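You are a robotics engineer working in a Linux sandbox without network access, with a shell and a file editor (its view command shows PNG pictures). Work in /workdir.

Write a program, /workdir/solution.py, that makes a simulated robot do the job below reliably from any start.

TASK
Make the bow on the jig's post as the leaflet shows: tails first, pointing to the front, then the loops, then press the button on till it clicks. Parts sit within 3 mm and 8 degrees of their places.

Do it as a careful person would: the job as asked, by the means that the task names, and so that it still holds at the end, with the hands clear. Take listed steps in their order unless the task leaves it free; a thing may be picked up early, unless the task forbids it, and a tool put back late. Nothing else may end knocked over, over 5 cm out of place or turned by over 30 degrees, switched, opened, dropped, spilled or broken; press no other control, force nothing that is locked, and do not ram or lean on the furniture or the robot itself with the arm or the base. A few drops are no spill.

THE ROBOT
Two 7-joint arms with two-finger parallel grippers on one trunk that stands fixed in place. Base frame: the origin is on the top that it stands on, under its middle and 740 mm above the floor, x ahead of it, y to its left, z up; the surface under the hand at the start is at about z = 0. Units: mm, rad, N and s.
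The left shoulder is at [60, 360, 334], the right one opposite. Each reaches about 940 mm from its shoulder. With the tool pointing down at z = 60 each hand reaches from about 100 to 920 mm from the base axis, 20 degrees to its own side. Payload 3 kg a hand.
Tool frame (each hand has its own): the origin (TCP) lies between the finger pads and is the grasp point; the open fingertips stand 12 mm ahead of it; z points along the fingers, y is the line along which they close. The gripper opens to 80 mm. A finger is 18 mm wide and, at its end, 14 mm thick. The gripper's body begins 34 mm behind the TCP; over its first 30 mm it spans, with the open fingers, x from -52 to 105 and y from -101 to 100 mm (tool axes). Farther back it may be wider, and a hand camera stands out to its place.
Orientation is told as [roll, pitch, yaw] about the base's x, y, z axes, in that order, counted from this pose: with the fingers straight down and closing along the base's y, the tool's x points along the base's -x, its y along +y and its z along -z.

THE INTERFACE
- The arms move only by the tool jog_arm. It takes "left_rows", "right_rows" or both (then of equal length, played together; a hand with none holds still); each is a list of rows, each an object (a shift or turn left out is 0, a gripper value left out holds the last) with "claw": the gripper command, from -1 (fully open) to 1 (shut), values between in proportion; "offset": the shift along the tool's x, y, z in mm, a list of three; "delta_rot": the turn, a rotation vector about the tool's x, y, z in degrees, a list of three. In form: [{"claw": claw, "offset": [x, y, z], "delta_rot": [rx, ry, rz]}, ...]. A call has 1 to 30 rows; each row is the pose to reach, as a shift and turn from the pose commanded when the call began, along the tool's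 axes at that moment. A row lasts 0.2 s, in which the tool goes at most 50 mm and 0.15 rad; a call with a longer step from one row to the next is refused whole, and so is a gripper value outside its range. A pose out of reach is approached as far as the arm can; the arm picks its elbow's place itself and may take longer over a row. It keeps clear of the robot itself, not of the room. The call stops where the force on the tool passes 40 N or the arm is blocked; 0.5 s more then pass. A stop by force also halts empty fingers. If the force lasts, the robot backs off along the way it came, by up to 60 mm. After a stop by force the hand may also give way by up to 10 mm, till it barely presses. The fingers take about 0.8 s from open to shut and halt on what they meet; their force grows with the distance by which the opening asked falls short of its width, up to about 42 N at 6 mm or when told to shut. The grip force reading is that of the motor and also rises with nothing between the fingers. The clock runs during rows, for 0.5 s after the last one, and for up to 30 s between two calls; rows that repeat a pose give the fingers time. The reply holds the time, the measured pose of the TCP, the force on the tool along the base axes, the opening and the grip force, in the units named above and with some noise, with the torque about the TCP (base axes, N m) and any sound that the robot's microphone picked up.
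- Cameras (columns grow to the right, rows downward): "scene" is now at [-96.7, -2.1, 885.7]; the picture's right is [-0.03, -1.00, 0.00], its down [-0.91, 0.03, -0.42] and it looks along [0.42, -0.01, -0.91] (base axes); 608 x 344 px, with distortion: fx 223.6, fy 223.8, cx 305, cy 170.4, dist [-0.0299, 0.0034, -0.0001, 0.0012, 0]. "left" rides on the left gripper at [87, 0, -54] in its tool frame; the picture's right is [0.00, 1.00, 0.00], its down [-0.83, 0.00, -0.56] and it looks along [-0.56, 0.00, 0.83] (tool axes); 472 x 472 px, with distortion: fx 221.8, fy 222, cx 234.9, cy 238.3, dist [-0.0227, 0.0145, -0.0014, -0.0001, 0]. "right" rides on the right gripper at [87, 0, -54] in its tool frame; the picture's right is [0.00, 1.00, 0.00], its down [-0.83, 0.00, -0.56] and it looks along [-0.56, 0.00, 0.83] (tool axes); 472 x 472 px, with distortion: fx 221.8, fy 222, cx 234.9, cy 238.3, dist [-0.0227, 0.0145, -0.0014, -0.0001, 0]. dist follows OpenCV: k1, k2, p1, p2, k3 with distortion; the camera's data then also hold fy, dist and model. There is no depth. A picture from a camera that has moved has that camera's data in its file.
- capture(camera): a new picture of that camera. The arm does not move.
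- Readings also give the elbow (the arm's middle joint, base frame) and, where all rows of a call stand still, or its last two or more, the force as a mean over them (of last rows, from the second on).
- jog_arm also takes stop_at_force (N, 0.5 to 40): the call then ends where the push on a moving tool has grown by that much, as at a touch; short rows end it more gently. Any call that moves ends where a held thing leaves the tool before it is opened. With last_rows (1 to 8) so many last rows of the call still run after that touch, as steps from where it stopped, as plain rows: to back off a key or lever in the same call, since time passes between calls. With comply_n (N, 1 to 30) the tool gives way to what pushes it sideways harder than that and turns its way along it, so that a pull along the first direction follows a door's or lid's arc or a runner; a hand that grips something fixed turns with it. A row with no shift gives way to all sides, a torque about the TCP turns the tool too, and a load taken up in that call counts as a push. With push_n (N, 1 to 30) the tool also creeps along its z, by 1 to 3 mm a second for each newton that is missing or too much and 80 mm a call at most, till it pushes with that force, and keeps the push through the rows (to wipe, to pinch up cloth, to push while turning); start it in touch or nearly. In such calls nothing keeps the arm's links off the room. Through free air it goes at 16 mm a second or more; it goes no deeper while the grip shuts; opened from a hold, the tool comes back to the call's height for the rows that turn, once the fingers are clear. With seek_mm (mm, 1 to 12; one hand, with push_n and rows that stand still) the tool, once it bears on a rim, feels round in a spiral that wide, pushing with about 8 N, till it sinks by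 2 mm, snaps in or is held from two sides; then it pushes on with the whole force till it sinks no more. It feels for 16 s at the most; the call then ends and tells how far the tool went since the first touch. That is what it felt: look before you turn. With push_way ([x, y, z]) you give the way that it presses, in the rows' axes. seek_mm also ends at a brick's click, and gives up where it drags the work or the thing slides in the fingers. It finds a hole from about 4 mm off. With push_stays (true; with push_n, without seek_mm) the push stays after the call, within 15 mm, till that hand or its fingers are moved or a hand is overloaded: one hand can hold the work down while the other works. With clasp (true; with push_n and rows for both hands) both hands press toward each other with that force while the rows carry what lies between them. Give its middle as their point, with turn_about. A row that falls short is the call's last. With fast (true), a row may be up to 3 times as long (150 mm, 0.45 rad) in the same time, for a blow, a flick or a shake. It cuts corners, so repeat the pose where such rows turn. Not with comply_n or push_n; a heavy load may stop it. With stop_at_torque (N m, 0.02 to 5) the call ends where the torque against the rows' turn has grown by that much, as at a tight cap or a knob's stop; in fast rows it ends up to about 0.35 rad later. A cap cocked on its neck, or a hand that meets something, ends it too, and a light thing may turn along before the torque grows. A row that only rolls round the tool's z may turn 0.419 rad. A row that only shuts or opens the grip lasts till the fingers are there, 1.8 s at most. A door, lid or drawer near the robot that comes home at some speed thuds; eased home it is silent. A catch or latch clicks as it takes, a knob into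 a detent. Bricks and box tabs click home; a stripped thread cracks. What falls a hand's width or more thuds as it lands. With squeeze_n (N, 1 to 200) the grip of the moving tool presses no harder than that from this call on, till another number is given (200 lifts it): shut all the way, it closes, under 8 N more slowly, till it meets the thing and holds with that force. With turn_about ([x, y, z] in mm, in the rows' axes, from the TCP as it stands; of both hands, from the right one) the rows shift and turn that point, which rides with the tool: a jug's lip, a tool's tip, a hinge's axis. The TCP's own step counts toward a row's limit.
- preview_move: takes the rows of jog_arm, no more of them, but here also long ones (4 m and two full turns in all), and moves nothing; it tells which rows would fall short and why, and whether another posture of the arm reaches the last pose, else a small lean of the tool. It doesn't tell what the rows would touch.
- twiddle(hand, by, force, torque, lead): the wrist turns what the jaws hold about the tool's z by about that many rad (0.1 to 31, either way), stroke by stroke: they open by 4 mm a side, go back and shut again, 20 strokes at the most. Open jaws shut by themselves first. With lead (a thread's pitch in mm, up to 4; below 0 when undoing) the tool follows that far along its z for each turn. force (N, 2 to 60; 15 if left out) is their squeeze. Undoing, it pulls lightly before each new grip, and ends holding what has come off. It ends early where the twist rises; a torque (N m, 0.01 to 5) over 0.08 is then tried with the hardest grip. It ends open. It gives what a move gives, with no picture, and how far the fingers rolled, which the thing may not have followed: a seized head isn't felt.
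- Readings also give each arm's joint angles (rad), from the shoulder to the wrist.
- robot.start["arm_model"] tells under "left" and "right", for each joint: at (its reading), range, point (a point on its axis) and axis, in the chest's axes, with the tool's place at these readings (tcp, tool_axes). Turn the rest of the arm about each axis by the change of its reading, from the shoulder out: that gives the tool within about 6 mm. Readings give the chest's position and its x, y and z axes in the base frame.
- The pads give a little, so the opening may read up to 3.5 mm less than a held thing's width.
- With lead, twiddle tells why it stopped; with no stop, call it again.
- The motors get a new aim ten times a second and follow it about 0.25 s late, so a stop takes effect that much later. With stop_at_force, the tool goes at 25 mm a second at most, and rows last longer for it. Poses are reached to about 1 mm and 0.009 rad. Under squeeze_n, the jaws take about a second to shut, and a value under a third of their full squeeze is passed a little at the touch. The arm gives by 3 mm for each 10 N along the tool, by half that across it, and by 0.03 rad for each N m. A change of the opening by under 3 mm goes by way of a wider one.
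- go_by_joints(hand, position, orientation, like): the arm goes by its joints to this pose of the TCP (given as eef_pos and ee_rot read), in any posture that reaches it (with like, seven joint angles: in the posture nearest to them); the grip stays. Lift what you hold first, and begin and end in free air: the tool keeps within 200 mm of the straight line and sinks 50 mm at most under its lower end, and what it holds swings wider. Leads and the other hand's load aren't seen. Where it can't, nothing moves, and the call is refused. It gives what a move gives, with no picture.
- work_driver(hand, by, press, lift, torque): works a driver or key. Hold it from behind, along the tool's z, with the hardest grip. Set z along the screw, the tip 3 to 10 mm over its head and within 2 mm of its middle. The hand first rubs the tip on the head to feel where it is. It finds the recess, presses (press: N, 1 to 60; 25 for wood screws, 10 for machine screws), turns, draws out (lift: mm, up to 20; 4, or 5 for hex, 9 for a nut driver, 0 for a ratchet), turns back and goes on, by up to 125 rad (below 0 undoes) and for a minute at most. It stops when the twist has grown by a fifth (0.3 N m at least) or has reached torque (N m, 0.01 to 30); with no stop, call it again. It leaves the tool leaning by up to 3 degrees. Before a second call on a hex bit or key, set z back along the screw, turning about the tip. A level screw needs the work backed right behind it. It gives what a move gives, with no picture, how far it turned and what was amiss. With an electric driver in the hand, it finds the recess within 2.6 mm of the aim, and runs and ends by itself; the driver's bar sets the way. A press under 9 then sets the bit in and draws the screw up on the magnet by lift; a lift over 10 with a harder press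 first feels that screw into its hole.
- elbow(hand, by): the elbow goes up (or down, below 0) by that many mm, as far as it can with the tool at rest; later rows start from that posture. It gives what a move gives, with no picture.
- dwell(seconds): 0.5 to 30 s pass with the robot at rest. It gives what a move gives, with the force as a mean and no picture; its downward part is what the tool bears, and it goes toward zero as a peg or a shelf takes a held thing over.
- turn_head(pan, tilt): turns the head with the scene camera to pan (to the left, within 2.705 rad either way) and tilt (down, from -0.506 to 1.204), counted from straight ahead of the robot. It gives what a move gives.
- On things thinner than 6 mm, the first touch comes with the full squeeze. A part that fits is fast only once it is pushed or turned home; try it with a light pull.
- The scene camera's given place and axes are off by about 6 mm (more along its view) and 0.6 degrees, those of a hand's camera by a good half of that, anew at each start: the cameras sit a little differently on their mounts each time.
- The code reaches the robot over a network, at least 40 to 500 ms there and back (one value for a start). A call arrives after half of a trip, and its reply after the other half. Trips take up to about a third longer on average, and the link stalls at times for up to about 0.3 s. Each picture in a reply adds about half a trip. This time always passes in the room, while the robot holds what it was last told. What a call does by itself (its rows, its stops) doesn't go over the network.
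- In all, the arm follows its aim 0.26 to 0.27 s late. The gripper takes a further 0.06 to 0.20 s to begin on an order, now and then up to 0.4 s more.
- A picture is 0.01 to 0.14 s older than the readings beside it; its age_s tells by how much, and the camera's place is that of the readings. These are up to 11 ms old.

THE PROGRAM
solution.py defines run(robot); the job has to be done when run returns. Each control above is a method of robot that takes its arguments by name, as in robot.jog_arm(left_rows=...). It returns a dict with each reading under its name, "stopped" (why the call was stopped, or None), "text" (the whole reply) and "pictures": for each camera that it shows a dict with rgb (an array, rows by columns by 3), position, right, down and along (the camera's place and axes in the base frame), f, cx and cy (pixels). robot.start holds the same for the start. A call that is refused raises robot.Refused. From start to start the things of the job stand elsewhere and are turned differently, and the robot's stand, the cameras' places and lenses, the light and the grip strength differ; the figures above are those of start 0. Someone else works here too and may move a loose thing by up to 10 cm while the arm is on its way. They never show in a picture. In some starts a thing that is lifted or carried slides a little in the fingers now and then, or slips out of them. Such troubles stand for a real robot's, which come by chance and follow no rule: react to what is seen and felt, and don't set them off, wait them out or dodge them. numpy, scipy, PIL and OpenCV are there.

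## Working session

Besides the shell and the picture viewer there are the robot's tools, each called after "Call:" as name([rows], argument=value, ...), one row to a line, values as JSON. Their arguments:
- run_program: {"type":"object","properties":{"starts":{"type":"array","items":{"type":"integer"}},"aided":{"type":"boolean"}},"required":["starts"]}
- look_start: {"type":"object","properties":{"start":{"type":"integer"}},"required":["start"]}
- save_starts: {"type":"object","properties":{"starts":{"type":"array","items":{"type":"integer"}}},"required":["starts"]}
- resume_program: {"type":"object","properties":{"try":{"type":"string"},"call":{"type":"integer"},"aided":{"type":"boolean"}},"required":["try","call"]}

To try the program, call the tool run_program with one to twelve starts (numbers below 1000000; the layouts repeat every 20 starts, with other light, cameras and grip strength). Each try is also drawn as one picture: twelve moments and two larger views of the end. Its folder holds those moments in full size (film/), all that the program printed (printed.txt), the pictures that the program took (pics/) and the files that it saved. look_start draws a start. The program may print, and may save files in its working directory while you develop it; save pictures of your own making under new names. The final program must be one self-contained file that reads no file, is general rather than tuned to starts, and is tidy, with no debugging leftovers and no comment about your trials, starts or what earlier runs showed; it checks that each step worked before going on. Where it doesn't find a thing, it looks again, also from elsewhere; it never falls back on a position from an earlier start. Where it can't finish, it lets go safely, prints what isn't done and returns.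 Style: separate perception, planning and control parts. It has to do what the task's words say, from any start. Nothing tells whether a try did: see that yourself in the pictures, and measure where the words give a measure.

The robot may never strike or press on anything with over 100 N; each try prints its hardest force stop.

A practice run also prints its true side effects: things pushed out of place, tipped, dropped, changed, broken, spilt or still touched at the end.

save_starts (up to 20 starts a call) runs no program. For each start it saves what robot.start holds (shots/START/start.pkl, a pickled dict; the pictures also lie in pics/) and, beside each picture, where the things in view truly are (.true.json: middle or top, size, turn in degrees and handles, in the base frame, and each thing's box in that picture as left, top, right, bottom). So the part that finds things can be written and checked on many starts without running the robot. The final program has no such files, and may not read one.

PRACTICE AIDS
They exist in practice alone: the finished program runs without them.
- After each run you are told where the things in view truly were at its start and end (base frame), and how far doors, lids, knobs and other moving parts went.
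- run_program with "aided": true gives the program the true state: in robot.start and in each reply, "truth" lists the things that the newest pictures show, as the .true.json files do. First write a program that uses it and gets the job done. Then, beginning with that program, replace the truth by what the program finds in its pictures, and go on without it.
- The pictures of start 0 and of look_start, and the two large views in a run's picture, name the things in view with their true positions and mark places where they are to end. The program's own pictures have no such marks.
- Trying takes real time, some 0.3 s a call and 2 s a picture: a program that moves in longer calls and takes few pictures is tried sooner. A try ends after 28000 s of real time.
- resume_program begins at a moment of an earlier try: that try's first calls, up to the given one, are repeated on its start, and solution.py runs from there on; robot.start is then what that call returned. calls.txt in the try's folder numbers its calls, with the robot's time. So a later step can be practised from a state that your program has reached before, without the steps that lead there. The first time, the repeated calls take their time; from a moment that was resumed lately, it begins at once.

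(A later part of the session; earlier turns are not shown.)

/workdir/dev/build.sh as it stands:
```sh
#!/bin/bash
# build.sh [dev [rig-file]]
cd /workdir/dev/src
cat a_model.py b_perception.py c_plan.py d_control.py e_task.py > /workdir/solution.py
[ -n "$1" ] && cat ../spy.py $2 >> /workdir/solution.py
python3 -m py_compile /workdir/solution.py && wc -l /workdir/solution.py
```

Call:
run_program(starts=[236,221,222,226,227,230,231,233,234,235,238,239], aided=true)

```text
start 236: the program ran to its end; ended at 282 s after 208 calls; force stops 0; side effects: none; picture: runs/054_start236/film.png
truly, at the start (base frame, mm): banded ribbon tails middle [501.0, 53.0, 6.0], turned -177.0 degrees; snowflake ribbon loops middle [181.0, -79.0, 15.0], turned 69.0 degrees; dotted ribbon loops middle [327.0, -557.0, 15.0], turned -106.0 degrees; small lime ribbon loops middle [438.0, -517.0, 20.0], turned -78.0 degrees; red bow button middle [509.0, -652.0, 17.0], turned -21.0 degrees; bow leaflet middle [602.0, -328.0, 133.0], turned -91.0 degrees; green bow back middle [360.0, -280.0, 51.0], turned -90.0 degrees
truly, at the end (base frame, mm): banded ribbon tails middle [305.0, -279.0, 25.0], turned -91.0 degrees; snowflake ribbon loops middle [360.0, -280.0, 46.0], turned -60.0 degrees; red striped ribbon loops middle [360.0, -279.0, 58.0], turned 60.0 degrees; dotted ribbon loops middle [361.0, -280.0, 70.0], turned 0.0 degrees; small lime ribbon loops middle [361.0, -280.0, 87.0], turned 89.0 degrees; red bow button middle [360.0, -280.0, 96.0], turned -6.0 degrees
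The bow is made.
true turns [-1, 0, 0, 0, -1] calls 208

start 221: the program ran to its end; ended at 294 s after 206 calls; force stops 0; side effects: none; picture: runs/054_start221/film.png
truly, at the start (base frame, mm): banded ribbon tails middle [438.0, 588.0, 6.0], turned -87.0 degrees; snowflake ribbon loops middle [151.0, 543.0, 15.0], turned 87.0 degrees; red striped ribbon loops middle [224.0, 1.0, 15.0], turned -85.0 degrees; dotted ribbon loops middle [308.0, -12.0, 15.0], turned -86.0 degrees; small lime ribbon loops middle [532.0, 68.0, 20.0], turned -108.0 degrees; red bow button middle [533.0, -45.0, 17.0], turned -52.0 degrees; green bow back middle [360.0, 320.0, 51.0], turned -90.0 degrees; bow leaflet middle [643.0, 427.0, 133.0], turned -89.0 degrees
truly, at the end (base frame, mm): banded ribbon tails middle [305.0, 319.0, 25.0], turned -89.0 degrees; snowflake ribbon loops middle [360.0, 321.0, 46.0], turned -57.0 degrees; red striped ribbon loops middle [360.0, 320.0, 58.0], turned 61.0 degrees; dotted ribbon loops middle [360.0, 320.0, 70.0], turned 1.0 degrees; small lime ribbon loops middle [360.0, 320.0, 87.0], turned -89.0 degrees; red bow button middle [360.0, 320.0, 96.0], turned -67.0 degrees
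The bow is made.
true turns [1, 3, 1, 1, 1] calls 206 STOP seek STOP seek

start 222: the program ran to its end; ended at 373 s after 245 calls; force stops 0; side effects: none; picture: runs/054_start222/film.png
truly, at the start (base frame, mm): banded ribbon tails middle [535.0, 641.0, 6.0], turned -132.0 degrees; red striped ribbon loops middle [159.0, 114.0, 15.0], turned -54.0 degrees; dotted ribbon loops middle [324.0, -4.0, 15.0], turned -82.0 degrees; small lime ribbon loops middle [454.0, 50.0, 20.0], turned -109.0 degrees; red bow button middle [585.0, -38.0, 17.0], turned -26.0 degrees; bow leaflet middle [620.0, 236.0, 133.0], turned -91.0 degrees; green bow back middle [360.0, 320.0, 51.0], turned -90.0 degrees
truly, at the end (base frame, mm): banded ribbon tails middle [305.0, 321.0, 25.0], turned -90.0 degrees; snowflake ribbon loops middle [360.0, 321.0, 46.0], turned 121.0 degrees; red striped ribbon loops middle [360.0, 320.0, 58.0], turned 59.0 degrees; dotted ribbon loops middle [360.0, 320.0, 70.0], turned -1.0 degrees; small lime ribbon loops middle [360.0, 320.0, 87.0], turned -91.0 degrees; red bow button middle [360.0, 320.0, 96.0], turned -27.0 degrees
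The bow is made.
true turns [0, 1, -1, -1, -1] calls 245 slip recover

start 226: the program ran to its end; ended at 283 s after 221 calls; force stops 0; side effects: none; picture: runs/054_start226/film.png
truly, at the start (base frame, mm): banded ribbon tails middle [414.0, 426.0, 6.0], turned 120.0 degrees; snowflake ribbon loops middle [226.0, 459.0, 15.0], turned -75.0 degrees; red striped ribbon loops middle [120.0, -117.0, 15.0], turned -107.0 degrees; dotted ribbon loops middle [306.0, -190.0, 15.0], turned -105.0 degrees; small lime ribbon loops middle [404.0, -124.0, 20.0], turned 99.0 degrees; red bow button middle [515.0, -162.0, 17.0], turned -84.0 degrees; bow leaflet middle [601.0, 90.0, 133.0], turned -89.0 degrees; green bow back middle [310.0, 120.0, 51.0], turned -90.0 degrees
truly, at the end (base frame, mm): banded ribbon tails middle [255.0, 119.0, 25.0], turned -90.0 degrees; snowflake ribbon loops middle [310.0, 120.0, 46.0], turned 120.0 degrees; red striped ribbon loops middle [310.0, 120.0, 58.0], turned -120.0 degrees; dotted ribbon loops middle [310.0, 120.0, 70.0], turned 0.0 degrees; small lime ribbon loops middle [310.0, 121.0, 87.0], turned 89.0 degrees; red bow button middle [310.0, 120.0, 96.0], turned -83.0 degrees
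The bow is made.
true turns [0, 0, 0, 0, -1] calls 221 untwist

start 227: the program ran to its end; ended at 400 s after 324 calls; force stops 0; side effects: none; picture: runs/054_start227/film.png
truly, at the start (base frame, mm): banded ribbon tails middle [435.0, 380.0, 6.0], turned -90.0 degrees; snowflake ribbon loops middle [243.0, 405.0, 15.0], turned -87.0 degrees; red striped ribbon loops middle [135.0, -134.0, 15.0], turned 92.0 degrees; dotted ribbon loops middle [266.0, -193.0, 15.0], turned -102.0 degrees; small lime ribbon loops middle [516.0, -157.0, 20.0], turned -23.0 degrees; red bow button middle [456.0, -240.0, 17.0], turned -83.0 degrees; bow leaflet middle [616.0, 150.0, 133.0], turned -90.0 degrees; green bow back middle [360.0, 120.0, 51.0], turned -90.0 degrees
truly, at the end (base frame, mm): banded ribbon tails middle [304.0, 120.0, 25.0], turned -90.0 degrees; snowflake ribbon loops middle [360.0, 120.0, 46.0], turned 120.0 degrees; red striped ribbon loops middle [360.0, 120.0, 58.0], turned 60.0 degrees; dotted ribbon loops middle [360.0, 120.0, 70.0], turned 180.0 degrees; small lime ribbon loops middle [360.0, 120.0, 87.0], turned 90.0 degrees; red bow button middle [360.0, 120.0, 96.0], turned -82.0 degrees
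The bow is made.
true turns [0, 0, 0, 0, 0] calls 324 slip recover !take slip recover

start 230: the program ran to its end; ended at 288 s after 212 calls; force stops 0; side effects: none; picture: runs/054_start230/film.png
truly, at the start (base frame, mm): banded ribbon tails middle [461.0, 483.0, 6.0], turned -101.0 degrees; snowflake ribbon loops middle [212.0, 430.0, 15.0], turned -63.0 degrees; red striped ribbon loops middle [212.0, -182.0, 15.0], turned -95.0 degrees; dotted ribbon loops middle [306.0, -195.0, 15.0], turned -82.0 degrees; small lime ribbon loops middle [470.0, -163.0, 20.0], turned -104.0 degrees; red bow button middle [390.0, -276.0, 17.0], turned -68.0 degrees; bow leaflet middle [642.0, 108.0, 133.0], turned -92.0 degrees; green bow back middle [360.0, 120.0, 51.0], turned -90.0 degrees
truly, at the end (base frame, mm): banded ribbon tails middle [305.0, 119.0, 25.0], turned -89.0 degrees; snowflake ribbon loops middle [361.0, 120.0, 46.0], turned 121.0 degrees; red striped ribbon loops middle [360.0, 120.0, 58.0], turned -120.0 degrees; dotted ribbon loops middle [360.0, 120.0, 70.0], turned 180.0 degrees; small lime ribbon loops middle [360.0, 120.0, 87.0], turned -89.0 degrees; red bow button middle [360.0, 120.0, 96.0], turned -53.0 degrees
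The bow is made.
true turns [1, 1, 0, 0, 1] calls 212 STOP seek

start 231: the program ran to its end; ended at 353 s after 218 calls; force stops 0; side effects: none; picture: runs/054_start231/film.png
truly, at the start (base frame, mm): banded ribbon tails middle [454.0, 638.0, 6.0], turned -37.0 degrees; snowflake ribbon loops middle [195.0, 572.0, 15.0], turned -106.0 degrees; red striped ribbon loops middle [211.0, 51.0, 15.0], turned -107.0 degrees; dotted ribbon loops middle [338.0, -11.0, 15.0], turned -112.0 degrees; small lime ribbon loops middle [438.0, 99.0, 20.0], turned -91.0 degrees; red bow button middle [443.0, 1.0, 17.0], turned 0.0 degrees; bow leaflet middle [625.0, 287.0, 133.0], turned -97.0 degrees; green bow back middle [360.0, 320.0, 51.0], turned -90.0 degrees
truly, at the end (base frame, mm): banded ribbon tails middle [304.0, 320.0, 25.0], turned -90.0 degrees; snowflake ribbon loops middle [360.0, 320.0, 46.0], turned 120.0 degrees; red striped ribbon loops middle [360.0, 320.0, 58.0], turned 60.0 degrees; dotted ribbon loops middle [360.0, 320.0, 70.0], turned 0.0 degrees; small lime ribbon loops middle [360.0, 320.0, 87.0], turned -90.0 degrees; red bow button middle [360.0, 320.0, 96.0], turned -30.0 degrees
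The bow is made.
true turns [0, 0, 0, 0, 0] calls 218

start 233: the program ran to its end; ended at 262 s after 210 calls; force stops 0; side effects: none; picture: runs/054_start233/film.png
truly, at the start (base frame, mm): banded ribbon tails middle [437.0, 629.0, 6.0], turned -103.0 degrees; red striped ribbon loops middle [195.0, 42.0, 15.0], turned -67.0 degrees; dotted ribbon loops middle [335.0, 33.0, 15.0], turned -90.0 degrees; small lime ribbon loops middle [469.0, 73.0, 20.0], turned -79.0 degrees; red bow button middle [445.0, -92.0, 17.0], turned 139.0 degrees; bow leaflet middle [652.0, 357.0, 133.0], turned -94.0 degrees; green bow back middle [360.0, 320.0, 51.0], turned -90.0 degrees
truly, at the end (base frame, mm): banded ribbon tails middle [305.0, 320.0, 25.0], turned -90.0 degrees; snowflake ribbon loops middle [360.0, 320.0, 46.0], turned 120.0 degrees; red striped ribbon loops middle [360.0, 320.0, 58.0], turned 60.0 degrees; dotted ribbon loops middle [360.0, 320.0, 70.0], turned 0.0 degrees; small lime ribbon loops middle [360.0, 321.0, 87.0], turned -90.0 degrees; red bow button middle [360.0, 320.0, 96.0], turned 109.0 degrees
The bow is made.
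true turns [0, 0, 0, 0, 0] calls 210 !thread recover

start 234: the program ran to its end; ended at 261 s after 194 calls; force stops 0; side effects: none; picture: runs/054_start234/film.png
truly, at the start (base frame, mm): banded ribbon tails middle [551.0, 268.0, 6.0], turned 136.0 degrees; snowflake ribbon loops middle [348.0, 205.0, 15.0], turned -107.0 degrees; red striped ribbon loops middle [267.0, -375.0, 15.0], turned -99.0 degrees; dotted ribbon loops middle [372.0, -384.0, 15.0], turned -94.0 degrees; small lime ribbon loops middle [472.0, -317.0, 20.0], turned -137.0 degrees; red bow button middle [513.0, -426.0, 17.0], turned 85.0 degrees; bow leaflet middle [648.0, -78.0, 133.0], turned -93.0 degrees; green bow back middle [360.0, -80.0, 51.0], turned -90.0 degrees
truly, at the end (base frame, mm): banded ribbon tails middle [304.0, -79.0, 25.0], turned -91.0 degrees; snowflake ribbon loops middle [360.0, -79.0, 46.0], turned -60.0 degrees; red striped ribbon loops middle [360.0, -80.0, 58.0], turned -120.0 degrees; dotted ribbon loops middle [360.0, -80.0, 70.0], turned -1.0 degrees; small lime ribbon loops middle [361.0, -80.0, 87.0], turned -92.0 degrees; red bow button middle [360.0, -80.0, 96.0], turned 100.0 degrees
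The bow is made.
true turns [-1, 0, 0, -1, -2] calls 194

start 235: the program ran to its end; ended at 325 s after 224 calls; force stops 0; side effects: none; picture: runs/054_start235/film.png
truly, at the start (base frame, mm): banded ribbon tails middle [443.0, 284.0, 6.0], turned 167.0 degrees; snowflake ribbon loops middle [247.0, 270.0, 15.0], turned -55.0 degrees; red striped ribbon loops middle [228.0, -430.0, 15.0], turned -89.0 degrees; dotted ribbon loops middle [316.0, -358.0, 15.0], turned -89.0 degrees; small lime ribbon loops middle [389.0, -335.0, 20.0], turned -77.0 degrees; red bow button middle [551.0, -420.0, 17.0], turned 73.0 degrees; bow leaflet middle [558.0, -48.0, 133.0], turned -94.0 degrees; green bow back middle [310.0, -80.0, 51.0], turned -90.0 degrees
truly, at the end (base frame, mm): banded ribbon tails middle [255.0, -80.0, 25.0], turned -90.0 degrees; snowflake ribbon loops middle [310.0, -80.0, 46.0], turned -60.0 degrees; red striped ribbon loops middle [311.0, -81.0, 58.0], turned 59.0 degrees; dotted ribbon loops middle [310.0, -81.0, 70.0], turned 180.0 degrees; small lime ribbon loops middle [310.0, -81.0, 87.0], turned 90.0 degrees; red bow button middle [310.0, -80.0, 96.0], turned 73.0 degrees
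The bow is made.
true turns [0, 0, -1, 0, 0] calls 224 untwist

start 238: the program ran to its end; ended at 291 s after 203 calls; force stops 0; side effects: none; picture: runs/054_start238/film.png
truly, at the start (base frame, mm): banded ribbon tails middle [457.0, 572.0, 6.0], turned -96.0 degrees; snowflake ribbon loops middle [183.0, 553.0, 15.0], turned -120.0 degrees; red striped ribbon loops middle [194.0, 65.0, 15.0], turned -97.0 degrees; dotted ribbon loops middle [311.0, 51.0, 15.0], turned -104.0 degrees; small lime ribbon loops middle [448.0, 85.0, 20.0], turned -95.0 degrees; red bow button middle [574.0, -39.0, 17.0], turned -122.0 degrees; green bow back middle [360.0, 320.0, 51.0], turned -90.0 degrees; bow leaflet middle [633.0, 245.0, 133.0], turned -86.0 degrees
truly, at the end (base frame, mm): banded ribbon tails middle [305.0, 320.0, 25.0], turned -90.0 degrees; snowflake ribbon loops middle [361.0, 320.0, 46.0], turned 120.0 degrees; red striped ribbon loops middle [361.0, 320.0, 58.0], turned 60.0 degrees; dotted ribbon loops middle [359.0, 320.0, 70.0], turned 0.0 degrees; small lime ribbon loops middle [360.0, 321.0, 87.0], turned -91.0 degrees; red bow button middle [360.0, 320.0, 96.0], turned -122.0 degrees
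The bow is made.
true turns [0, 0, 0, 0, -1] calls 203

start 239: the program ran to its end; ended at 377 s after 264 calls; force stops 0; side effects: none; picture: runs/054_start239/film.png
truly, at the start (base frame, mm): banded ribbon tails middle [549.0, 411.0, 6.0], turned -139.0 degrees; snowflake ribbon loops middle [263.0, 423.0, 15.0], turned -127.0 degrees; red striped ribbon loops middle [163.0, -133.0, 15.0], turned -91.0 degrees; dotted ribbon loops middle [300.0, -212.0, 15.0], turned -124.0 degrees; small lime ribbon loops middle [458.0, -162.0, 20.0], turned -98.0 degrees; red bow button middle [416.0, -272.0, 17.0], turned -79.0 degrees; bow leaflet middle [621.0, -6.0, 133.0], turned -97.0 degrees; green bow back middle [360.0, 120.0, 51.0], turned -90.0 degrees
truly, at the end (base frame, mm): banded ribbon tails middle [304.0, 120.0, 25.0], turned -89.0 degrees; snowflake ribbon loops middle [360.0, 120.0, 46.0], turned 120.0 degrees; red striped ribbon loops middle [360.0, 120.0, 58.0], turned -119.0 degrees; dotted ribbon loops middle [360.0, 120.0, 70.0], turned 180.0 degrees; small lime ribbon loops middle [360.0, 121.0, 87.0], turned -90.0 degrees; red bow button middle [360.0, 120.0, 96.0], turned -64.0 degrees; bow leaflet middle [621.0, -6.0, 133.0], turned -97.0 degrees
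The bow is made.
true turns [1, 0, 1, 0, 0] calls 264 untwist find_again slide
```

```bash
cd /workdir; grep -B9 -A9 "STOP" runs/054_start221/trace.txt | cut -c1-230; echo ------230; grep -B7 -A7 "STOP" runs/054_start230/trace.txt | cut -c1-230; echo -----227; grep -A42 -m1 "left the tool" runs/054_start227/trace.txt | cut -c1-200; echo ----233; grep -B8 -A12 "thread -> False" runs/054_start233/trace.txt | cut -c1-200; grep ELBOW runs/054*/trace.txt | cut -c1-200
```

```text
   > seat(right Plan(right 0/18 w22 post stri[359.7 320.4  45.5] h240 c18)) call 104
     > review_hold(right) call 104
       pic 19 right call 105
       = measure_part(stri[361.1 319.8  99.8] h-120) -> stri[361.  319.7  99.8] h-120 ERR[-0.  -1.3 -0.2  0.8] tilt0 
     > thread(right Pose[361. 323.  62. 240.  18.  -0.] Plan(right 0/18 w22 post stri[359.7 320.4  45.5] h240 c18)) call 106
       = feel_down(right Pose[361. 323.  62. 240.  18.  -0.] 6 3) -> 31.7 
          force [0.1, -0.9, 1.6] off [-0.4  0.7 31.7] [0.654, 0.922, 0.593, 1.564, -0.86, 0.583, -2.536] stopped in row 9 (right hand): the force on the tool changed
       = feel_down(right Pose[361. 323.  62. 240.  18.  -0.] 10 2) -> 31.5 
          force [-1.2, -0.3, 0.8] off [ 0.3  1.6 31.5] [0.656, 0.925, 0.593, 1.559, -0.86, 0.585, -2.538] stopped in row 5 (right hand): the force on the tool changed
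       STOP 109 stopped in row 1 (right hand): it sank and bears again, or is held from two sides; the commanded pose is now the measured one
       SEEK time_s: 157.6 left_eef_pos: [279.2, 668.5, 339.9] left_ee_rot: [0.004, 0.002, 0.951] left_wrist_force: [0.9, -0.4, -0.1] left_mean force: [-0.03, -0.01, 0.01] left_ft_torque: [0.02, -0.03, -0.02] left_grip_width: 79.6 
       = feel_down(right Pose[362. 323.  62. 240.  18.  -0.] 10 2) -> -0.6 
     < thread -> True 
     > on_post(stri right) call 113
       pic 20 right call 114
       = measure_part(stri[359.7 320.4  43. ] h60 90.0) -> stri[359.7 320.4  43. ] h59 ERR[-0.3  0.4  0.  -0.5] tilt1 
     < on_post -> stri[359.7 320.4  43. ] h59 ERR[-0.3  0.4  0.  -0.5] tilt1 
   < seat -> True 
   > align(stri) call 114
--
   < take -> True 
   > carry(right Plan(right 0/-15 w24 post butt[359.7 320.4  79.5] h90 c12)) call 174
   < carry -> True 
   > seat(right Plan(right 0/-15 w24 post butt[359.7 320.4  79.5] h90 c12)) call 177
     > thread(right Pose[360. 320. 105.  90. -15.  -0.] Plan(right 0/-15 w24 post butt[359.7 320.4  79.5] h90 c12)) call 180
       = feel_down(right Pose[360. 320. 105.  90. -15.  -0.] 3.5 3) -> 11.6 
          force [-0.2, -0.6, 0.3] off [-1.6  1.1 11.6] [0.852, 0.798, 0.346, 1.58, -0.218, 0.576, -0.342] stopped in row 4 (right hand): the force on the tool changed
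       = feel_down(right Pose[360. 320. 105.  90. -15.  -0.] 10 2) -> 11.7 
          force [0.2, -1.1, 1.5] off [-0.9  1.7 11.7] [0.85, 0.798, 0.346, 1.581, -0.22, 0.565, -0.342] stopped in row 5 (right hand): the force on the tool changed
       STOP 183 stopped in row 1 (right hand): it sank and bears again, or is held from two sides; the commanded pose is now the measured one
       SEEK time_s: 267.9 left_eef_pos: [279.1, 668.5, 339.8] left_ee_rot: [0.004, 0.002, 0.951] left_wrist_force: [-0.6, -0.2, 0.4] left_mean force: [0.03, 0.06, -0.07] left_ft_torque: [0.0, 0.03, -0.01] left_grip_width: 79.6 lef
       = feel_down(right Pose[359. 320. 105.  90. -15.  -0.] 10 2) -> 1.1 
     < thread -> True 
     > press_home(right) call 184
       ['heard: snap']
       = feel_down(right Pose[359. 320.  98.  91. -15.  -1.] 12 1.5) -> 7.3 
     < press_home -> True 
   < seat -> True 
   > align(butt) call 188
 > review_bow() call 188
   pic 32 left call 197
   = measure_part(lime[359.7 320.4  67. ] h90 30 [butt[359.7 320.4  79.5] h90]) -> lime[359.7 320.4  67. ] h92 ERR[-0.3  0.4  0.   0.8] tilt0 
   = measure_part(dott[359.7 320.4  55. ] h0 30 [butt[359.7 320.4  79.5] h90 lime[359.7 320.4  67. ] h92]) -> dott[359.7 320.4  55. ] h2 ERR[-0.3  0.4  0.   0.8] tilt0 
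   = measure_part(stri[359.7 320.4  43. ] h59 30 [butt[359.7 320.4  79.5] h90 lime[359.7 320.4  67. ] h92 dott[359.7 320.4  55. ] h2]) -> stri[359.7 320.4  43. ] h61 ERR[-0.3  0.4  0.  -0.3] tilt0 
   = measure_part(snow[359.7 320.4  31. ] h-60 30 [butt[359.7 320.4  79.5] h90 lime[359.7 320.4  67. ] h92 dott[359.7 320.4  55. ] h2 stri[359.7 320.4  43. ] h61]) -> snow[359.7 320.4  31. ] h-57 ERR[-0.3 -0.6  0.   0.3] tilt0 
   = measure_part(tail[359.7 320.4  19. ] h0 30 [butt[359.7 320.4  79.5] h90 lime[359.7 320.4  67. ] h92 dott[359.7 320.4  55. ] h2 stri[359.7 320.4  43. ] h61 snow[359.7 320.4  31. ] h-57]) -> tail[359.7 320.4  19. ] h2 ERR[-1.3 
 > withdraw() call 197
   elbow left [-0.468, -0.623, -0.185, 2.618, -0.106, 1.262, 0.091]
 true turns [1, 3, 1, 1, 1] calls 206 STOP seek STOP seek
------230
       pic 17 left call 95
       = measure_part(snow[360.6 121.7 101.1] h-60) -> snow[360.6 122.  101.1] h-60 ERR[-0.4  0.   0.1 -0. ] tilt0 
     > thread(left Pose[360. 120.  54. -60.  29.  -0.] Plan(left 0/30 w22 post snow[360.2 120.2  37.7] h-60 c35)) call 96
       = feel_down(left Pose[360. 120.  54. -60.  29.  -0.] 6 3) -> 39.9 
          force [-0.6, -0.5, 0.1] off [ 1.1  0.  39.9] [0.403, 0.255, 0.316, 2.424, -0.272, 0.986, -0.105] stopped in row 9 (left hand): the force on the tool changed 
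       = feel_down(left Pose[360. 120.  54. -60.  29.  -0.] 10 2) -> 39.1 
          force [-0.2, 0.6, 0.1] off [ 1.1 -0.6 39.1] [0.405, 0.257, 0.316, 2.423, -0.274, 0.984, -0.103] stopped in row 3 (left hand): the force on the tool changed 
       STOP 99 stopped in row 1 (left hand): it sank and bears again, or is held from two sides; the commanded pose is now the measured one
       SEEK time_s: 143.3 left_eef_pos: [358.7, 120.1, 47.7] left_ee_rot: [0.003, 0.503, -1.042] left_wrist_force: [1.1, -0.2, 0.9] left_mean force: [-0.47, 0.19, 3.75] left_ft_torque: [0.01, -0.02, 0.0] left_grip_width: 22.2 left
       = feel_down(left Pose[359. 120.  54. -60.  29.  -0.] 10 2) -> 0.2 
     < thread -> True 
     > on_post(snow left) call 103
       pic 18 left call 104
       = measure_part(snow[360.2 120.2  31. ] h-60 90.0) -> snow[360.2 120.2  31. ] h-59 ERR[ 0.2  0.2  0.  -0.2] tilt1 
     < on_post -> snow[360.2 120.2  31. ] h-59 ERR[ 0.2  0.2  0.  -0.2] tilt1 
--
   pic 33 left call 206
   = measure_part(lime[360.2 120.2  67. ] h91 30 [butt[360.2 120.2  79.5] h90]) -> lime[360.2 120.2  67. ] h91 ERR[ 0.2  0.2  0.  -0.2] tilt0 
   = measure_part(dott[360.2 120.2  55. ] h0 30 [butt[360.2 120.2  79.5] h90 lime[360.2 120.2  67. ] h91]) -> dott[360.2 120.2  55. ] h-0 ERR[ 0.2  0.2  0.  -0. ] tilt0 
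   = measure_part(stri[360.2 120.2  43. ] h60 30 [butt[360.2 120.2  79.5] h90 lime[360.2 120.2  67. ] h91 dott[360.2 120.2  55. ] h-0]) -> stri[360.2 120.2  43. ] h59 ERR[ 0.2  0.2  0.  -1.1] tilt0 
   = measure_part(snow[360.2 120.2  31. ] h-59 30 [butt[360.2 120.2  79.5] h90 lime[360.2 120.2  67. ] h91 dott[360.2 120.2  55. ] h-0 stri[360.2 120.2  43. ] h59]) -> snow[360.2 120.2  31. ] h-59 ERR[-0.8  0.2  0.  -0.2] tilt0 
   = measure_part(tail[360.2 120.2  19. ] h0 30 [butt[360.2 120.2  79.5] h90 lime[360.2 120.2  67. ] h91 dott[360.2 120.2  55. ] h-0 stri[360.2 120.2  43. ] h59 snow[360.2 120.2  31. ] h-59]) -> tail[360.2 120.2  19. ] h0 ERR[-0.7
 > withdraw() call 206
 true turns [1, 1, 0, 0, 1] calls 212 STOP seek
-----227
     STOP 53 stopped in row 11 (left hand): the held thing left the tool; the commanded pose is now the measured one
     = go(left Pose[361. 120. 117.   0.  35.  -0.]) -> False 
        at Pose[401. 254.  76. -54.  35.  -0.] [0.552, 0.267, -0.127, 2.482, -0.312, 0.965, -0.264]
   < carry -> False 
   > recover(left tail) call 53
     > find_dropped(tail [399.8 255.7  59.1]) call 56
       > find_again(tail [399.8 255.7  59.1]) call 56
         > inspect(tail [399.8 255.7   0. ]) call 56
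           pic 11 left call 59
           pic 12 left call 62
           = find_resting(tail [399.8 255.7   0. ]) -> tail[417.3 311.5   0. ] h273 ERR[-1.6 -0.5  0.   0.4] tilt0 
         < inspect -> tail[417.3 311.5   0. ] h273 ERR[-1.6 -0.5  0.   0.4] tilt0 
       < find_again -> tail[417.3 311.5   0. ] h273 ERR[-1.6 -0.5  0.   0.4] tilt0 
   > straighten() call 62
   > approach(tail[417.3 311.5   0. ] h273) call 62
     > hover(Plan(left 0/35 w22 post tail[359.7 119.6  19. ] h0 c9)) call 62
     < hover -> True 
     > recheck(left tail[417.3 311.5   0. ] h273) call 64
       pic 13 left call 65
       = find_parts([tail]) -> {tail[419.4 312.8   0. ] h274 ERR[0.4 0.7 0.  0.5] tilt0} 
     < recheck -> tail[419.4 312.8   0. ] h274 ERR[0.4 0.7 0.  0.5] tilt0 
   < approach -> Plan(left 0/35 w22 post tail[359.7 119.6  19. ] h0 c9) 
   > lower_to(left Pose[419. 311.  17. -86.  35.   0.]) call 66
     = feel_down(left Pose[419. 311.  17. -86.  35.   0.] 4) -> -0.3 
   < lower_to -> True 
   > take(left Plan(left 0/35 w22 post tail[359.7 119.6  19. ] h0 c9)) call 71
   < take -> False 
   > approach(tail[419.4 312.8   0. ] h274) call 74
     > hover(Plan(left -10/35 w22 post tail[359.7 119.6  19. ] h0 c13)) call 74
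     < hover -> True 
     > recheck(left tail[419.4 312.8   0. ] h274) call 76
       pic 14 left call 77
       = find_parts([tail]) -> {tail[445.7 367.8   0. ] h275 ERR[-0.2  0.6  0.  -0.2] tilt0} 
     < recheck -> tail[445.7 367.8   0. ] h275 ERR[-0.2  0.6  0.  -0.2] tilt0 
   > approach(tail[445.7 367.8   0. ] h275) call 77
     > hover(Plan(left 180/40 w22 SHIFT tail[405.7 367.8   0. ] h275 c4)) call 77
     < hover -> True 
     > recheck(left tail[445.7 367.8   0. ] h275) call 80
       pic 15 left call 81
       = find_parts([tail]) -> {tail[445.2 366.2   0. ] h274 ERR[-0.7 -1.   0.  -0.5] tilt0} 
     < recheck -> tail[445.2 366.2   0. ] h274 ERR[-0.7 -1.   0.  -0.5] tilt0 
   < approach -> Plan(left 180/40 w22 SHIFT tail[405.7 367.8   0. ] h275 c4) 
   > lower_to(left Pose[445. 369.  17.  94.  40.   0.]) call 82
----233
   < carry -> True 
   > seat(left Plan(left 10/40 w22 post tail[360.  320.1  19. ] h0 c10)) call 52
     > review_hold(left) call 52
       pic 11 left call 53
       = measure_part(tail[360.1 319.3 101.4] h0) -> tail[359.9 319.6 101.4] h-2 ERR[-1.   0.6  0.4  0.6] tilt1 
     > thread(left Pose[364. 321.  36.  13.  40.   0.] Plan(left 10/40 w22 post tail[360.  320.1  19. ] h0 c10)) call 54
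       = feel_down(left Pose[364. 321.  36.  13.  40.   0.] 6 3) -> 26.0 
          force [-0.3, 0.5, -0.5] off [ 1.1 -0.5 26. ] [-0.187, 0.288, 0.216, 2.538, 0.126, 1.004, 0.162] stopped in row 20 (left hand): the force on the tool changed
     < thread -> False 
   < seat -> False 
   > recover(left tail) call 55
     > find_dropped(tail [361.1 319.6  45. ]) call 58
       > find_again(tail [361.1 319.6  45. ]) call 58
         > inspect(tail [361.1 319.6   0. ]) call 58
           pic 12 left call 61
           pic 13 left call 64
           = find_resting(tail [361.1 319.6   0. ]) -> tail[361.7 319.1  20.2] h-4 t[-1.2 -0.8] ERR[ 0.8 -1.   1.2 -0.3] tilt1 
         < inspect -> tail[361.7 319.1  20.2] h-4 t[-1.2 -0.8] ERR[ 0.8 -1.   1.2 -0.3] tilt1 
       < find_again -> tail[361.7 319.1  20.2] h-4 t[-1.2 -0.8] ERR[ 0.8 -1.   1.2 -0.3] tilt1 
   > align(tail) call 64
     > lower_to(left Pose[363. 320.  36.  -4.  40.   0.]) call 66
runs/054_start234/trace.txt:       ELBOW jog_arm [-141.2, -466.2, 568.6] [0.291, -0.979, -0.555, 2.7, -0.527, 1.677, -0.194] ['hover', 'go']
runs/054_start235/trace.txt:   ELBOW jog_arm [72.4, -552.3, 597.0] [-1.808, 0.801, 2.37, 2.52, -0.461, 1.555, 0.29] ['add:dott', 'go']
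runs/054_start236/trace.txt:     ELBOW jog_arm [128.2, -466.2, 634.0] [-0.88, 0.15, -0.195, 2.819, 0.539, 0.595, 0.168] ['add:stri', 'lower_to']
runs/054_start236/trace.txt:     ELBOW jog_arm [133.8, -476.5, 629.7] [-0.887, 0.183, -0.187, 2.806, 0.579, 0.586, 0.136] ['add:stri', 'lower_to']
runs/054_start236/trace.txt:     ELBOW jog_arm [152.6, -495.1, 614.9] [-0.902, 0.278, -0.15, 2.775, 0.668, 0.538, 0.061] ['lower_to', 'feel_down']
runs/054_start236/trace.txt:     ELBOW jog_arm [150.6, -495.6, 615.9] [-0.906, 0.278, -0.145, 2.779, 0.682, 0.531, 0.045] ['add:stri', 'take']
runs/054_start236/trace.txt:     ELBOW jog_arm [249.9, -502.7, 560.2] [-0.644, 0.545, -0.007, 2.142, 0.527, 1.159, 0.316] ['add:lime', 'lower_to']
runs/054_start236/trace.txt:     ELBOW jog_arm [249.5, -505.2, 555.8] [-0.646, 0.569, -0.007, 2.131, 0.527, 1.152, 0.309] ['add:lime', 'lower_to']
runs/054_start236/trace.txt:     ELBOW jog_arm [253.3, -506.0, 554.8] [-0.651, 0.571, -0.007, 2.126, 0.531, 1.159, 0.302] ['add:lime', 'lower_to']
runs/054_start236/trace.txt:     ELBOW jog_arm [258.3, -509.9, 540.3] [-0.644, 0.625, -0.003, 2.11, 0.538, 1.119, 0.291] ['lower_to', 'feel_down']
runs/054_start236/trace.txt:     ELBOW jog_arm [250.8, -511.3, 557.8] [-0.658, 0.571, -0.031, 2.211, 0.529, 1.091, 0.234] ['add:lime', 'put_down:lime']
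```

```bash
cd /workdir; dev/build.sh; cmp solution.py dev/solution_v54.py
```

```text
2165 /workdir/solution.py
```

Call:
run_program(starts=[240,241,242,243,244,245,246,247,248,256], aided=false)

```text
start 240: the program ran to its end; ended at 408 s after 275 calls; force stops 0; side effects: none; picture: runs/055_start240/film.png
truly, at the start (base frame, mm): banded ribbon tails middle [434.0, 306.0, 6.0], turned -113.0 degrees; snowflake ribbon loops middle [197.0, 267.0, 15.0], turned -112.0 degrees; red striped ribbon loops middle [174.0, -207.0, 15.0], turned -62.0 degrees; dotted ribbon loops middle [303.0, -236.0, 15.0], turned -85.0 degrees; small lime ribbon loops middle [467.0, -249.0, 20.0], turned -118.0 degrees; red bow button middle [489.0, -362.0, 17.0], turned -75.0 degrees; bow leaflet middle [643.0, 34.0, 133.0], turned -89.0 degrees; green bow back middle [360.0, 20.0, 51.0], turned -90.0 degrees
truly, at the end (base frame, mm): banded ribbon tails middle [304.0, 20.0, 25.0], turned -89.0 degrees; snowflake ribbon loops middle [359.0, 20.0, 46.0], turned -59.0 degrees; red striped ribbon loops middle [359.0, 21.0, 58.0], turned -118.0 degrees; dotted ribbon loops middle [360.0, 20.0, 70.0], turned -180.0 degrees; small lime ribbon loops middle [359.0, 21.0, 87.0], turned -90.0 degrees; red bow button middle [360.0, 20.0, 96.0], turned -60.0 degrees
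The bow is made.

start 241: the program ran to its end; ended at 366 s after 231 calls; force stops 0; side effects: none; picture: runs/055_start241/film.png
truly, at the start (base frame, mm): banded ribbon tails middle [438.0, 588.0, 6.0], turned -87.0 degrees; red striped ribbon loops middle [224.0, 1.0, 15.0], turned -85.0 degrees; dotted ribbon loops middle [308.0, -12.0, 15.0], turned -86.0 degrees; small lime ribbon loops middle [532.0, 68.0, 20.0], turned -108.0 degrees; red bow button middle [533.0, -45.0, 17.0], turned -52.0 degrees; bow leaflet middle [643.0, 426.0, 133.0], turned -89.0 degrees; green bow back middle [360.0, 320.0, 51.0], turned -90.0 degrees
truly, at the end (base frame, mm): banded ribbon tails middle [305.0, 319.0, 25.0], turned -89.0 degrees; snowflake ribbon loops middle [359.0, 321.0, 46.0], turned -59.0 degrees; red striped ribbon loops middle [360.0, 320.0, 58.0], turned 60.0 degrees; dotted ribbon loops middle [360.0, 320.0, 70.0], turned 0.0 degrees; small lime ribbon loops middle [360.0, 321.0, 87.0], turned -90.0 degrees; red bow button middle [360.0, 320.0, 96.0], turned -67.0 degrees
The bow is made.

start 242: the program ran to its end; ended at 316 s after 254 calls; force stops 0; side effects: none; picture: runs/055_start242/film.png
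truly, at the start (base frame, mm): banded ribbon tails middle [535.0, 641.0, 6.0], turned -132.0 degrees; red striped ribbon loops middle [159.0, 114.0, 15.0], turned -55.0 degrees; dotted ribbon loops middle [324.0, -4.0, 15.0], turned -82.0 degrees; small lime ribbon loops middle [454.0, 50.0, 20.0], turned -109.0 degrees; red bow button middle [585.0, -38.0, 17.0], turned -26.0 degrees; bow leaflet middle [620.0, 236.0, 133.0], turned -91.0 degrees; green bow back middle [360.0, 320.0, 51.0], turned -90.0 degrees
truly, at the end (base frame, mm): banded ribbon tails middle [304.0, 320.0, 25.0], turned -89.0 degrees; snowflake ribbon loops middle [359.0, 320.0, 46.0], turned 121.0 degrees; red striped ribbon loops middle [360.0, 320.0, 58.0], turned 60.0 degrees; dotted ribbon loops middle [360.0, 320.0, 70.0], turned 0.0 degrees; small lime ribbon loops middle [360.0, 320.0, 87.0], turned -90.0 degrees; red bow button middle [360.0, 320.0, 96.0], turned -27.0 degrees
The bow is made.

start 243: the program ran to its end; ended at 440 s after 295 calls; force stops 0; side effects: none; picture: runs/055_start243/film.png
truly, at the start (base frame, mm): banded ribbon tails middle [354.0, 328.0, 6.0], turned -88.0 degrees; snowflake ribbon loops middle [200.0, 334.0, 15.0], turned -109.0 degrees; red striped ribbon loops middle [147.0, -199.0, 15.0], turned -67.0 degrees; dotted ribbon loops middle [280.0, -248.0, 15.0], turned -104.0 degrees; small lime ribbon loops middle [402.0, -194.0, 20.0], turned -81.0 degrees; red bow button middle [373.0, -309.0, 17.0], turned 132.0 degrees; bow leaflet middle [583.0, 96.0, 133.0], turned -89.0 degrees; green bow back middle [310.0, 20.0, 51.0], turned -90.0 degrees
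truly, at the end (base frame, mm): banded ribbon tails middle [255.0, 21.0, 25.0], turned -90.0 degrees; snowflake ribbon loops middle [310.0, 20.0, 46.0], turned 120.0 degrees; red striped ribbon loops middle [310.0, 20.0, 58.0], turned 60.0 degrees; dotted ribbon loops middle [310.0, 20.0, 70.0], turned 180.0 degrees; small lime ribbon loops middle [310.0, 21.0, 87.0], turned -90.0 degrees; red bow button middle [310.0, 20.0, 96.0], turned 162.0 degrees; bow leaflet middle [583.0, 96.0, 133.0], turned -89.0 degrees
The bow is made.

start 244: the program ran to its end; ended at 269 s after 207 calls; force stops 0; side effects: none; picture: runs/055_start244/film.png
truly, at the start (base frame, mm): banded ribbon tails middle [480.0, 415.0, 6.0], turned -97.0 degrees; snowflake ribbon loops middle [252.0, 423.0, 15.0], turned 89.0 degrees; red striped ribbon loops middle [154.0, -74.0, 15.0], turned -111.0 degrees; dotted ribbon loops middle [346.0, -196.0, 15.0], turned -94.0 degrees; small lime ribbon loops middle [443.0, -132.0, 20.0], turned -79.0 degrees; red bow button middle [463.0, -243.0, 17.0], turned -106.0 degrees; bow leaflet middle [602.0, 74.0, 133.0], turned -87.0 degrees; green bow back middle [360.0, 120.0, 51.0], turned -90.0 degrees
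truly, at the end (base frame, mm): banded ribbon tails middle [304.0, 120.0, 25.0], turned -90.0 degrees; snowflake ribbon loops middle [360.0, 120.0, 46.0], turned -60.0 degrees; red striped ribbon loops middle [360.0, 120.0, 58.0], turned -120.0 degrees; dotted ribbon loops middle [360.0, 121.0, 70.0], turned -179.0 degrees; small lime ribbon loops middle [360.0, 120.0, 87.0], turned -89.0 degrees; red bow button middle [360.0, 120.0, 96.0], turned -106.0 degrees
The bow is made.

start 245: the program ran to its end; ended at 258 s after 193 calls; force stops 0; side effects: none; picture: runs/055_start245/film.png
truly, at the start (base frame, mm): banded ribbon tails middle [466.0, 407.0, 6.0], turned -80.0 degrees; snowflake ribbon loops middle [232.0, 345.0, 15.0], turned 64.0 degrees; red striped ribbon loops middle [220.0, -193.0, 15.0], turned 59.0 degrees; dotted ribbon loops middle [368.0, -145.0, 15.0], turned -112.0 degrees; small lime ribbon loops middle [489.0, -141.0, 20.0], turned -118.0 degrees; red bow button middle [537.0, -265.0, 17.0], turned -139.0 degrees; bow leaflet middle [651.0, 85.0, 133.0], turned -91.0 degrees; green bow back middle [360.0, 120.0, 51.0], turned -90.0 degrees
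truly, at the end (base frame, mm): banded ribbon tails middle [305.0, 119.0, 25.0], turned -90.0 degrees; snowflake ribbon loops middle [360.0, 120.0, 46.0], turned -60.0 degrees; red striped ribbon loops middle [360.0, 120.0, 58.0], turned 60.0 degrees; dotted ribbon loops middle [361.0, 120.0, 70.0], turned 179.0 degrees; small lime ribbon loops middle [360.0, 121.0, 87.0], turned -90.0 degrees; red bow button middle [360.0, 120.0, 96.0], turned -139.0 degrees
The bow is made.

start 246: the program ran to its end; ended at 270 s after 215 calls; force stops 0; side effects: none; picture: runs/055_start246/film.png
truly, at the start (base frame, mm): banded ribbon tails middle [414.0, 426.0, 6.0], turned 119.0 degrees; snowflake ribbon loops middle [226.0, 459.0, 15.0], turned -75.0 degrees; red striped ribbon loops middle [120.0, -117.0, 15.0], turned -107.0 degrees; dotted ribbon loops middle [306.0, -190.0, 15.0], turned -105.0 degrees; small lime ribbon loops middle [403.0, -125.0, 20.0], turned 99.0 degrees; red bow button middle [515.0, -162.0, 17.0], turned -84.0 degrees; bow leaflet middle [601.0, 90.0, 133.0], turned -89.0 degrees; green bow back middle [310.0, 120.0, 51.0], turned -90.0 degrees
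truly, at the end (base frame, mm): banded ribbon tails middle [254.0, 120.0, 25.0], turned -91.0 degrees; snowflake ribbon loops middle [309.0, 120.0, 46.0], turned 120.0 degrees; red striped ribbon loops middle [310.0, 120.0, 58.0], turned -121.0 degrees; dotted ribbon loops middle [310.0, 119.0, 70.0], turned 0.0 degrees; small lime ribbon loops middle [310.0, 119.0, 87.0], turned 90.0 degrees; red bow button middle [310.0, 120.0, 96.0], turned 82.0 degrees
The bow is made.

start 247: the program ran to its end; ended at 285 s after 210 calls; force stops 0; side effects: none; picture: runs/055_start247/film.png
truly, at the start (base frame, mm): banded ribbon tails middle [435.0, 380.0, 6.0], turned -90.0 degrees; snowflake ribbon loops middle [243.0, 405.0, 15.0], turned -87.0 degrees; red striped ribbon loops middle [135.0, -134.0, 15.0], turned 92.0 degrees; dotted ribbon loops middle [266.0, -193.0, 15.0], turned -102.0 degrees; small lime ribbon loops middle [516.0, -157.0, 20.0], turned -23.0 degrees; red bow button middle [456.0, -240.0, 17.0], turned -83.0 degrees; bow leaflet middle [616.0, 150.0, 133.0], turned -90.0 degrees; green bow back middle [360.0, 120.0, 51.0], turned -90.0 degrees
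truly, at the end (base frame, mm): banded ribbon tails middle [304.0, 120.0, 25.0], turned -90.0 degrees; snowflake ribbon loops middle [359.0, 120.0, 46.0], turned 119.0 degrees; red striped ribbon loops middle [359.0, 120.0, 58.0], turned 60.0 degrees; dotted ribbon loops middle [360.0, 120.0, 70.0], turned -179.0 degrees; small lime ribbon loops middle [359.0, 120.0, 87.0], turned 90.0 degrees; red bow button middle [360.0, 120.0, 96.0], turned -83.0 degrees
The bow is made.

start 248: the program ran to its end; ended at 309 s after 264 calls; force stops 0; side effects: none; picture: runs/055_start248/film.png
truly, at the start (base frame, mm): banded ribbon tails middle [451.0, 266.0, 6.0], turned -112.0 degrees; snowflake ribbon loops middle [257.0, 307.0, 15.0], turned 98.0 degrees; red striped ribbon loops middle [217.0, -300.0, 15.0], turned -69.0 degrees; dotted ribbon loops middle [354.0, -309.0, 15.0], turned -88.0 degrees; small lime ribbon loops middle [433.0, -291.0, 20.0], turned -81.0 degrees; red bow button middle [513.0, -283.0, 17.0], turned -28.0 degrees; bow leaflet middle [660.0, -50.0, 133.0], turned -90.0 degrees; green bow back middle [360.0, -30.0, 51.0], turned -90.0 degrees
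truly, at the end (base frame, mm): banded ribbon tails middle [305.0, -29.0, 25.0], turned -91.0 degrees; snowflake ribbon loops middle [361.0, -29.0, 46.0], turned 119.0 degrees; red striped ribbon loops middle [360.0, -30.0, 58.0], turned -120.0 degrees; dotted ribbon loops middle [360.0, -30.0, 70.0], turned -1.0 degrees; small lime ribbon loops middle [361.0, -30.0, 87.0], turned -91.0 degrees; red bow button middle [360.0, -30.0, 96.0], turned 2.0 degrees
The bow is made.

start 256: the program ran to its end; ended at 296 s after 206 calls; force stops 0; side effects: none; picture: runs/055_start256/film.png
truly, at the start (base frame, mm): banded ribbon tails middle [501.0, 53.0, 6.0], turned -177.0 degrees; snowflake ribbon loops middle [181.0, -79.0, 15.0], turned 69.0 degrees; red striped ribbon loops middle [205.0, -599.0, 15.0], turned -101.0 degrees; dotted ribbon loops middle [327.0, -557.0, 15.0], turned -106.0 degrees; small lime ribbon loops middle [438.0, -517.0, 20.0], turned -78.0 degrees; red bow button middle [509.0, -652.0, 17.0], turned -21.0 degrees; green bow back middle [360.0, -280.0, 51.0], turned -90.0 degrees; bow leaflet middle [602.0, -328.0, 133.0], turned -91.0 degrees
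truly, at the end (base frame, mm): banded ribbon tails middle [305.0, -279.0, 25.0], turned -90.0 degrees; snowflake ribbon loops middle [360.0, -280.0, 46.0], turned -60.0 degrees; red striped ribbon loops middle [361.0, -279.0, 58.0], turned 60.0 degrees; dotted ribbon loops middle [360.0, -279.0, 70.0], turned 0.0 degrees; small lime ribbon loops middle [361.0, -280.0, 87.0], turned 89.0 degrees; red bow button middle [360.0, -280.0, 96.0], turned -6.0 degrees
The bow is made.
```

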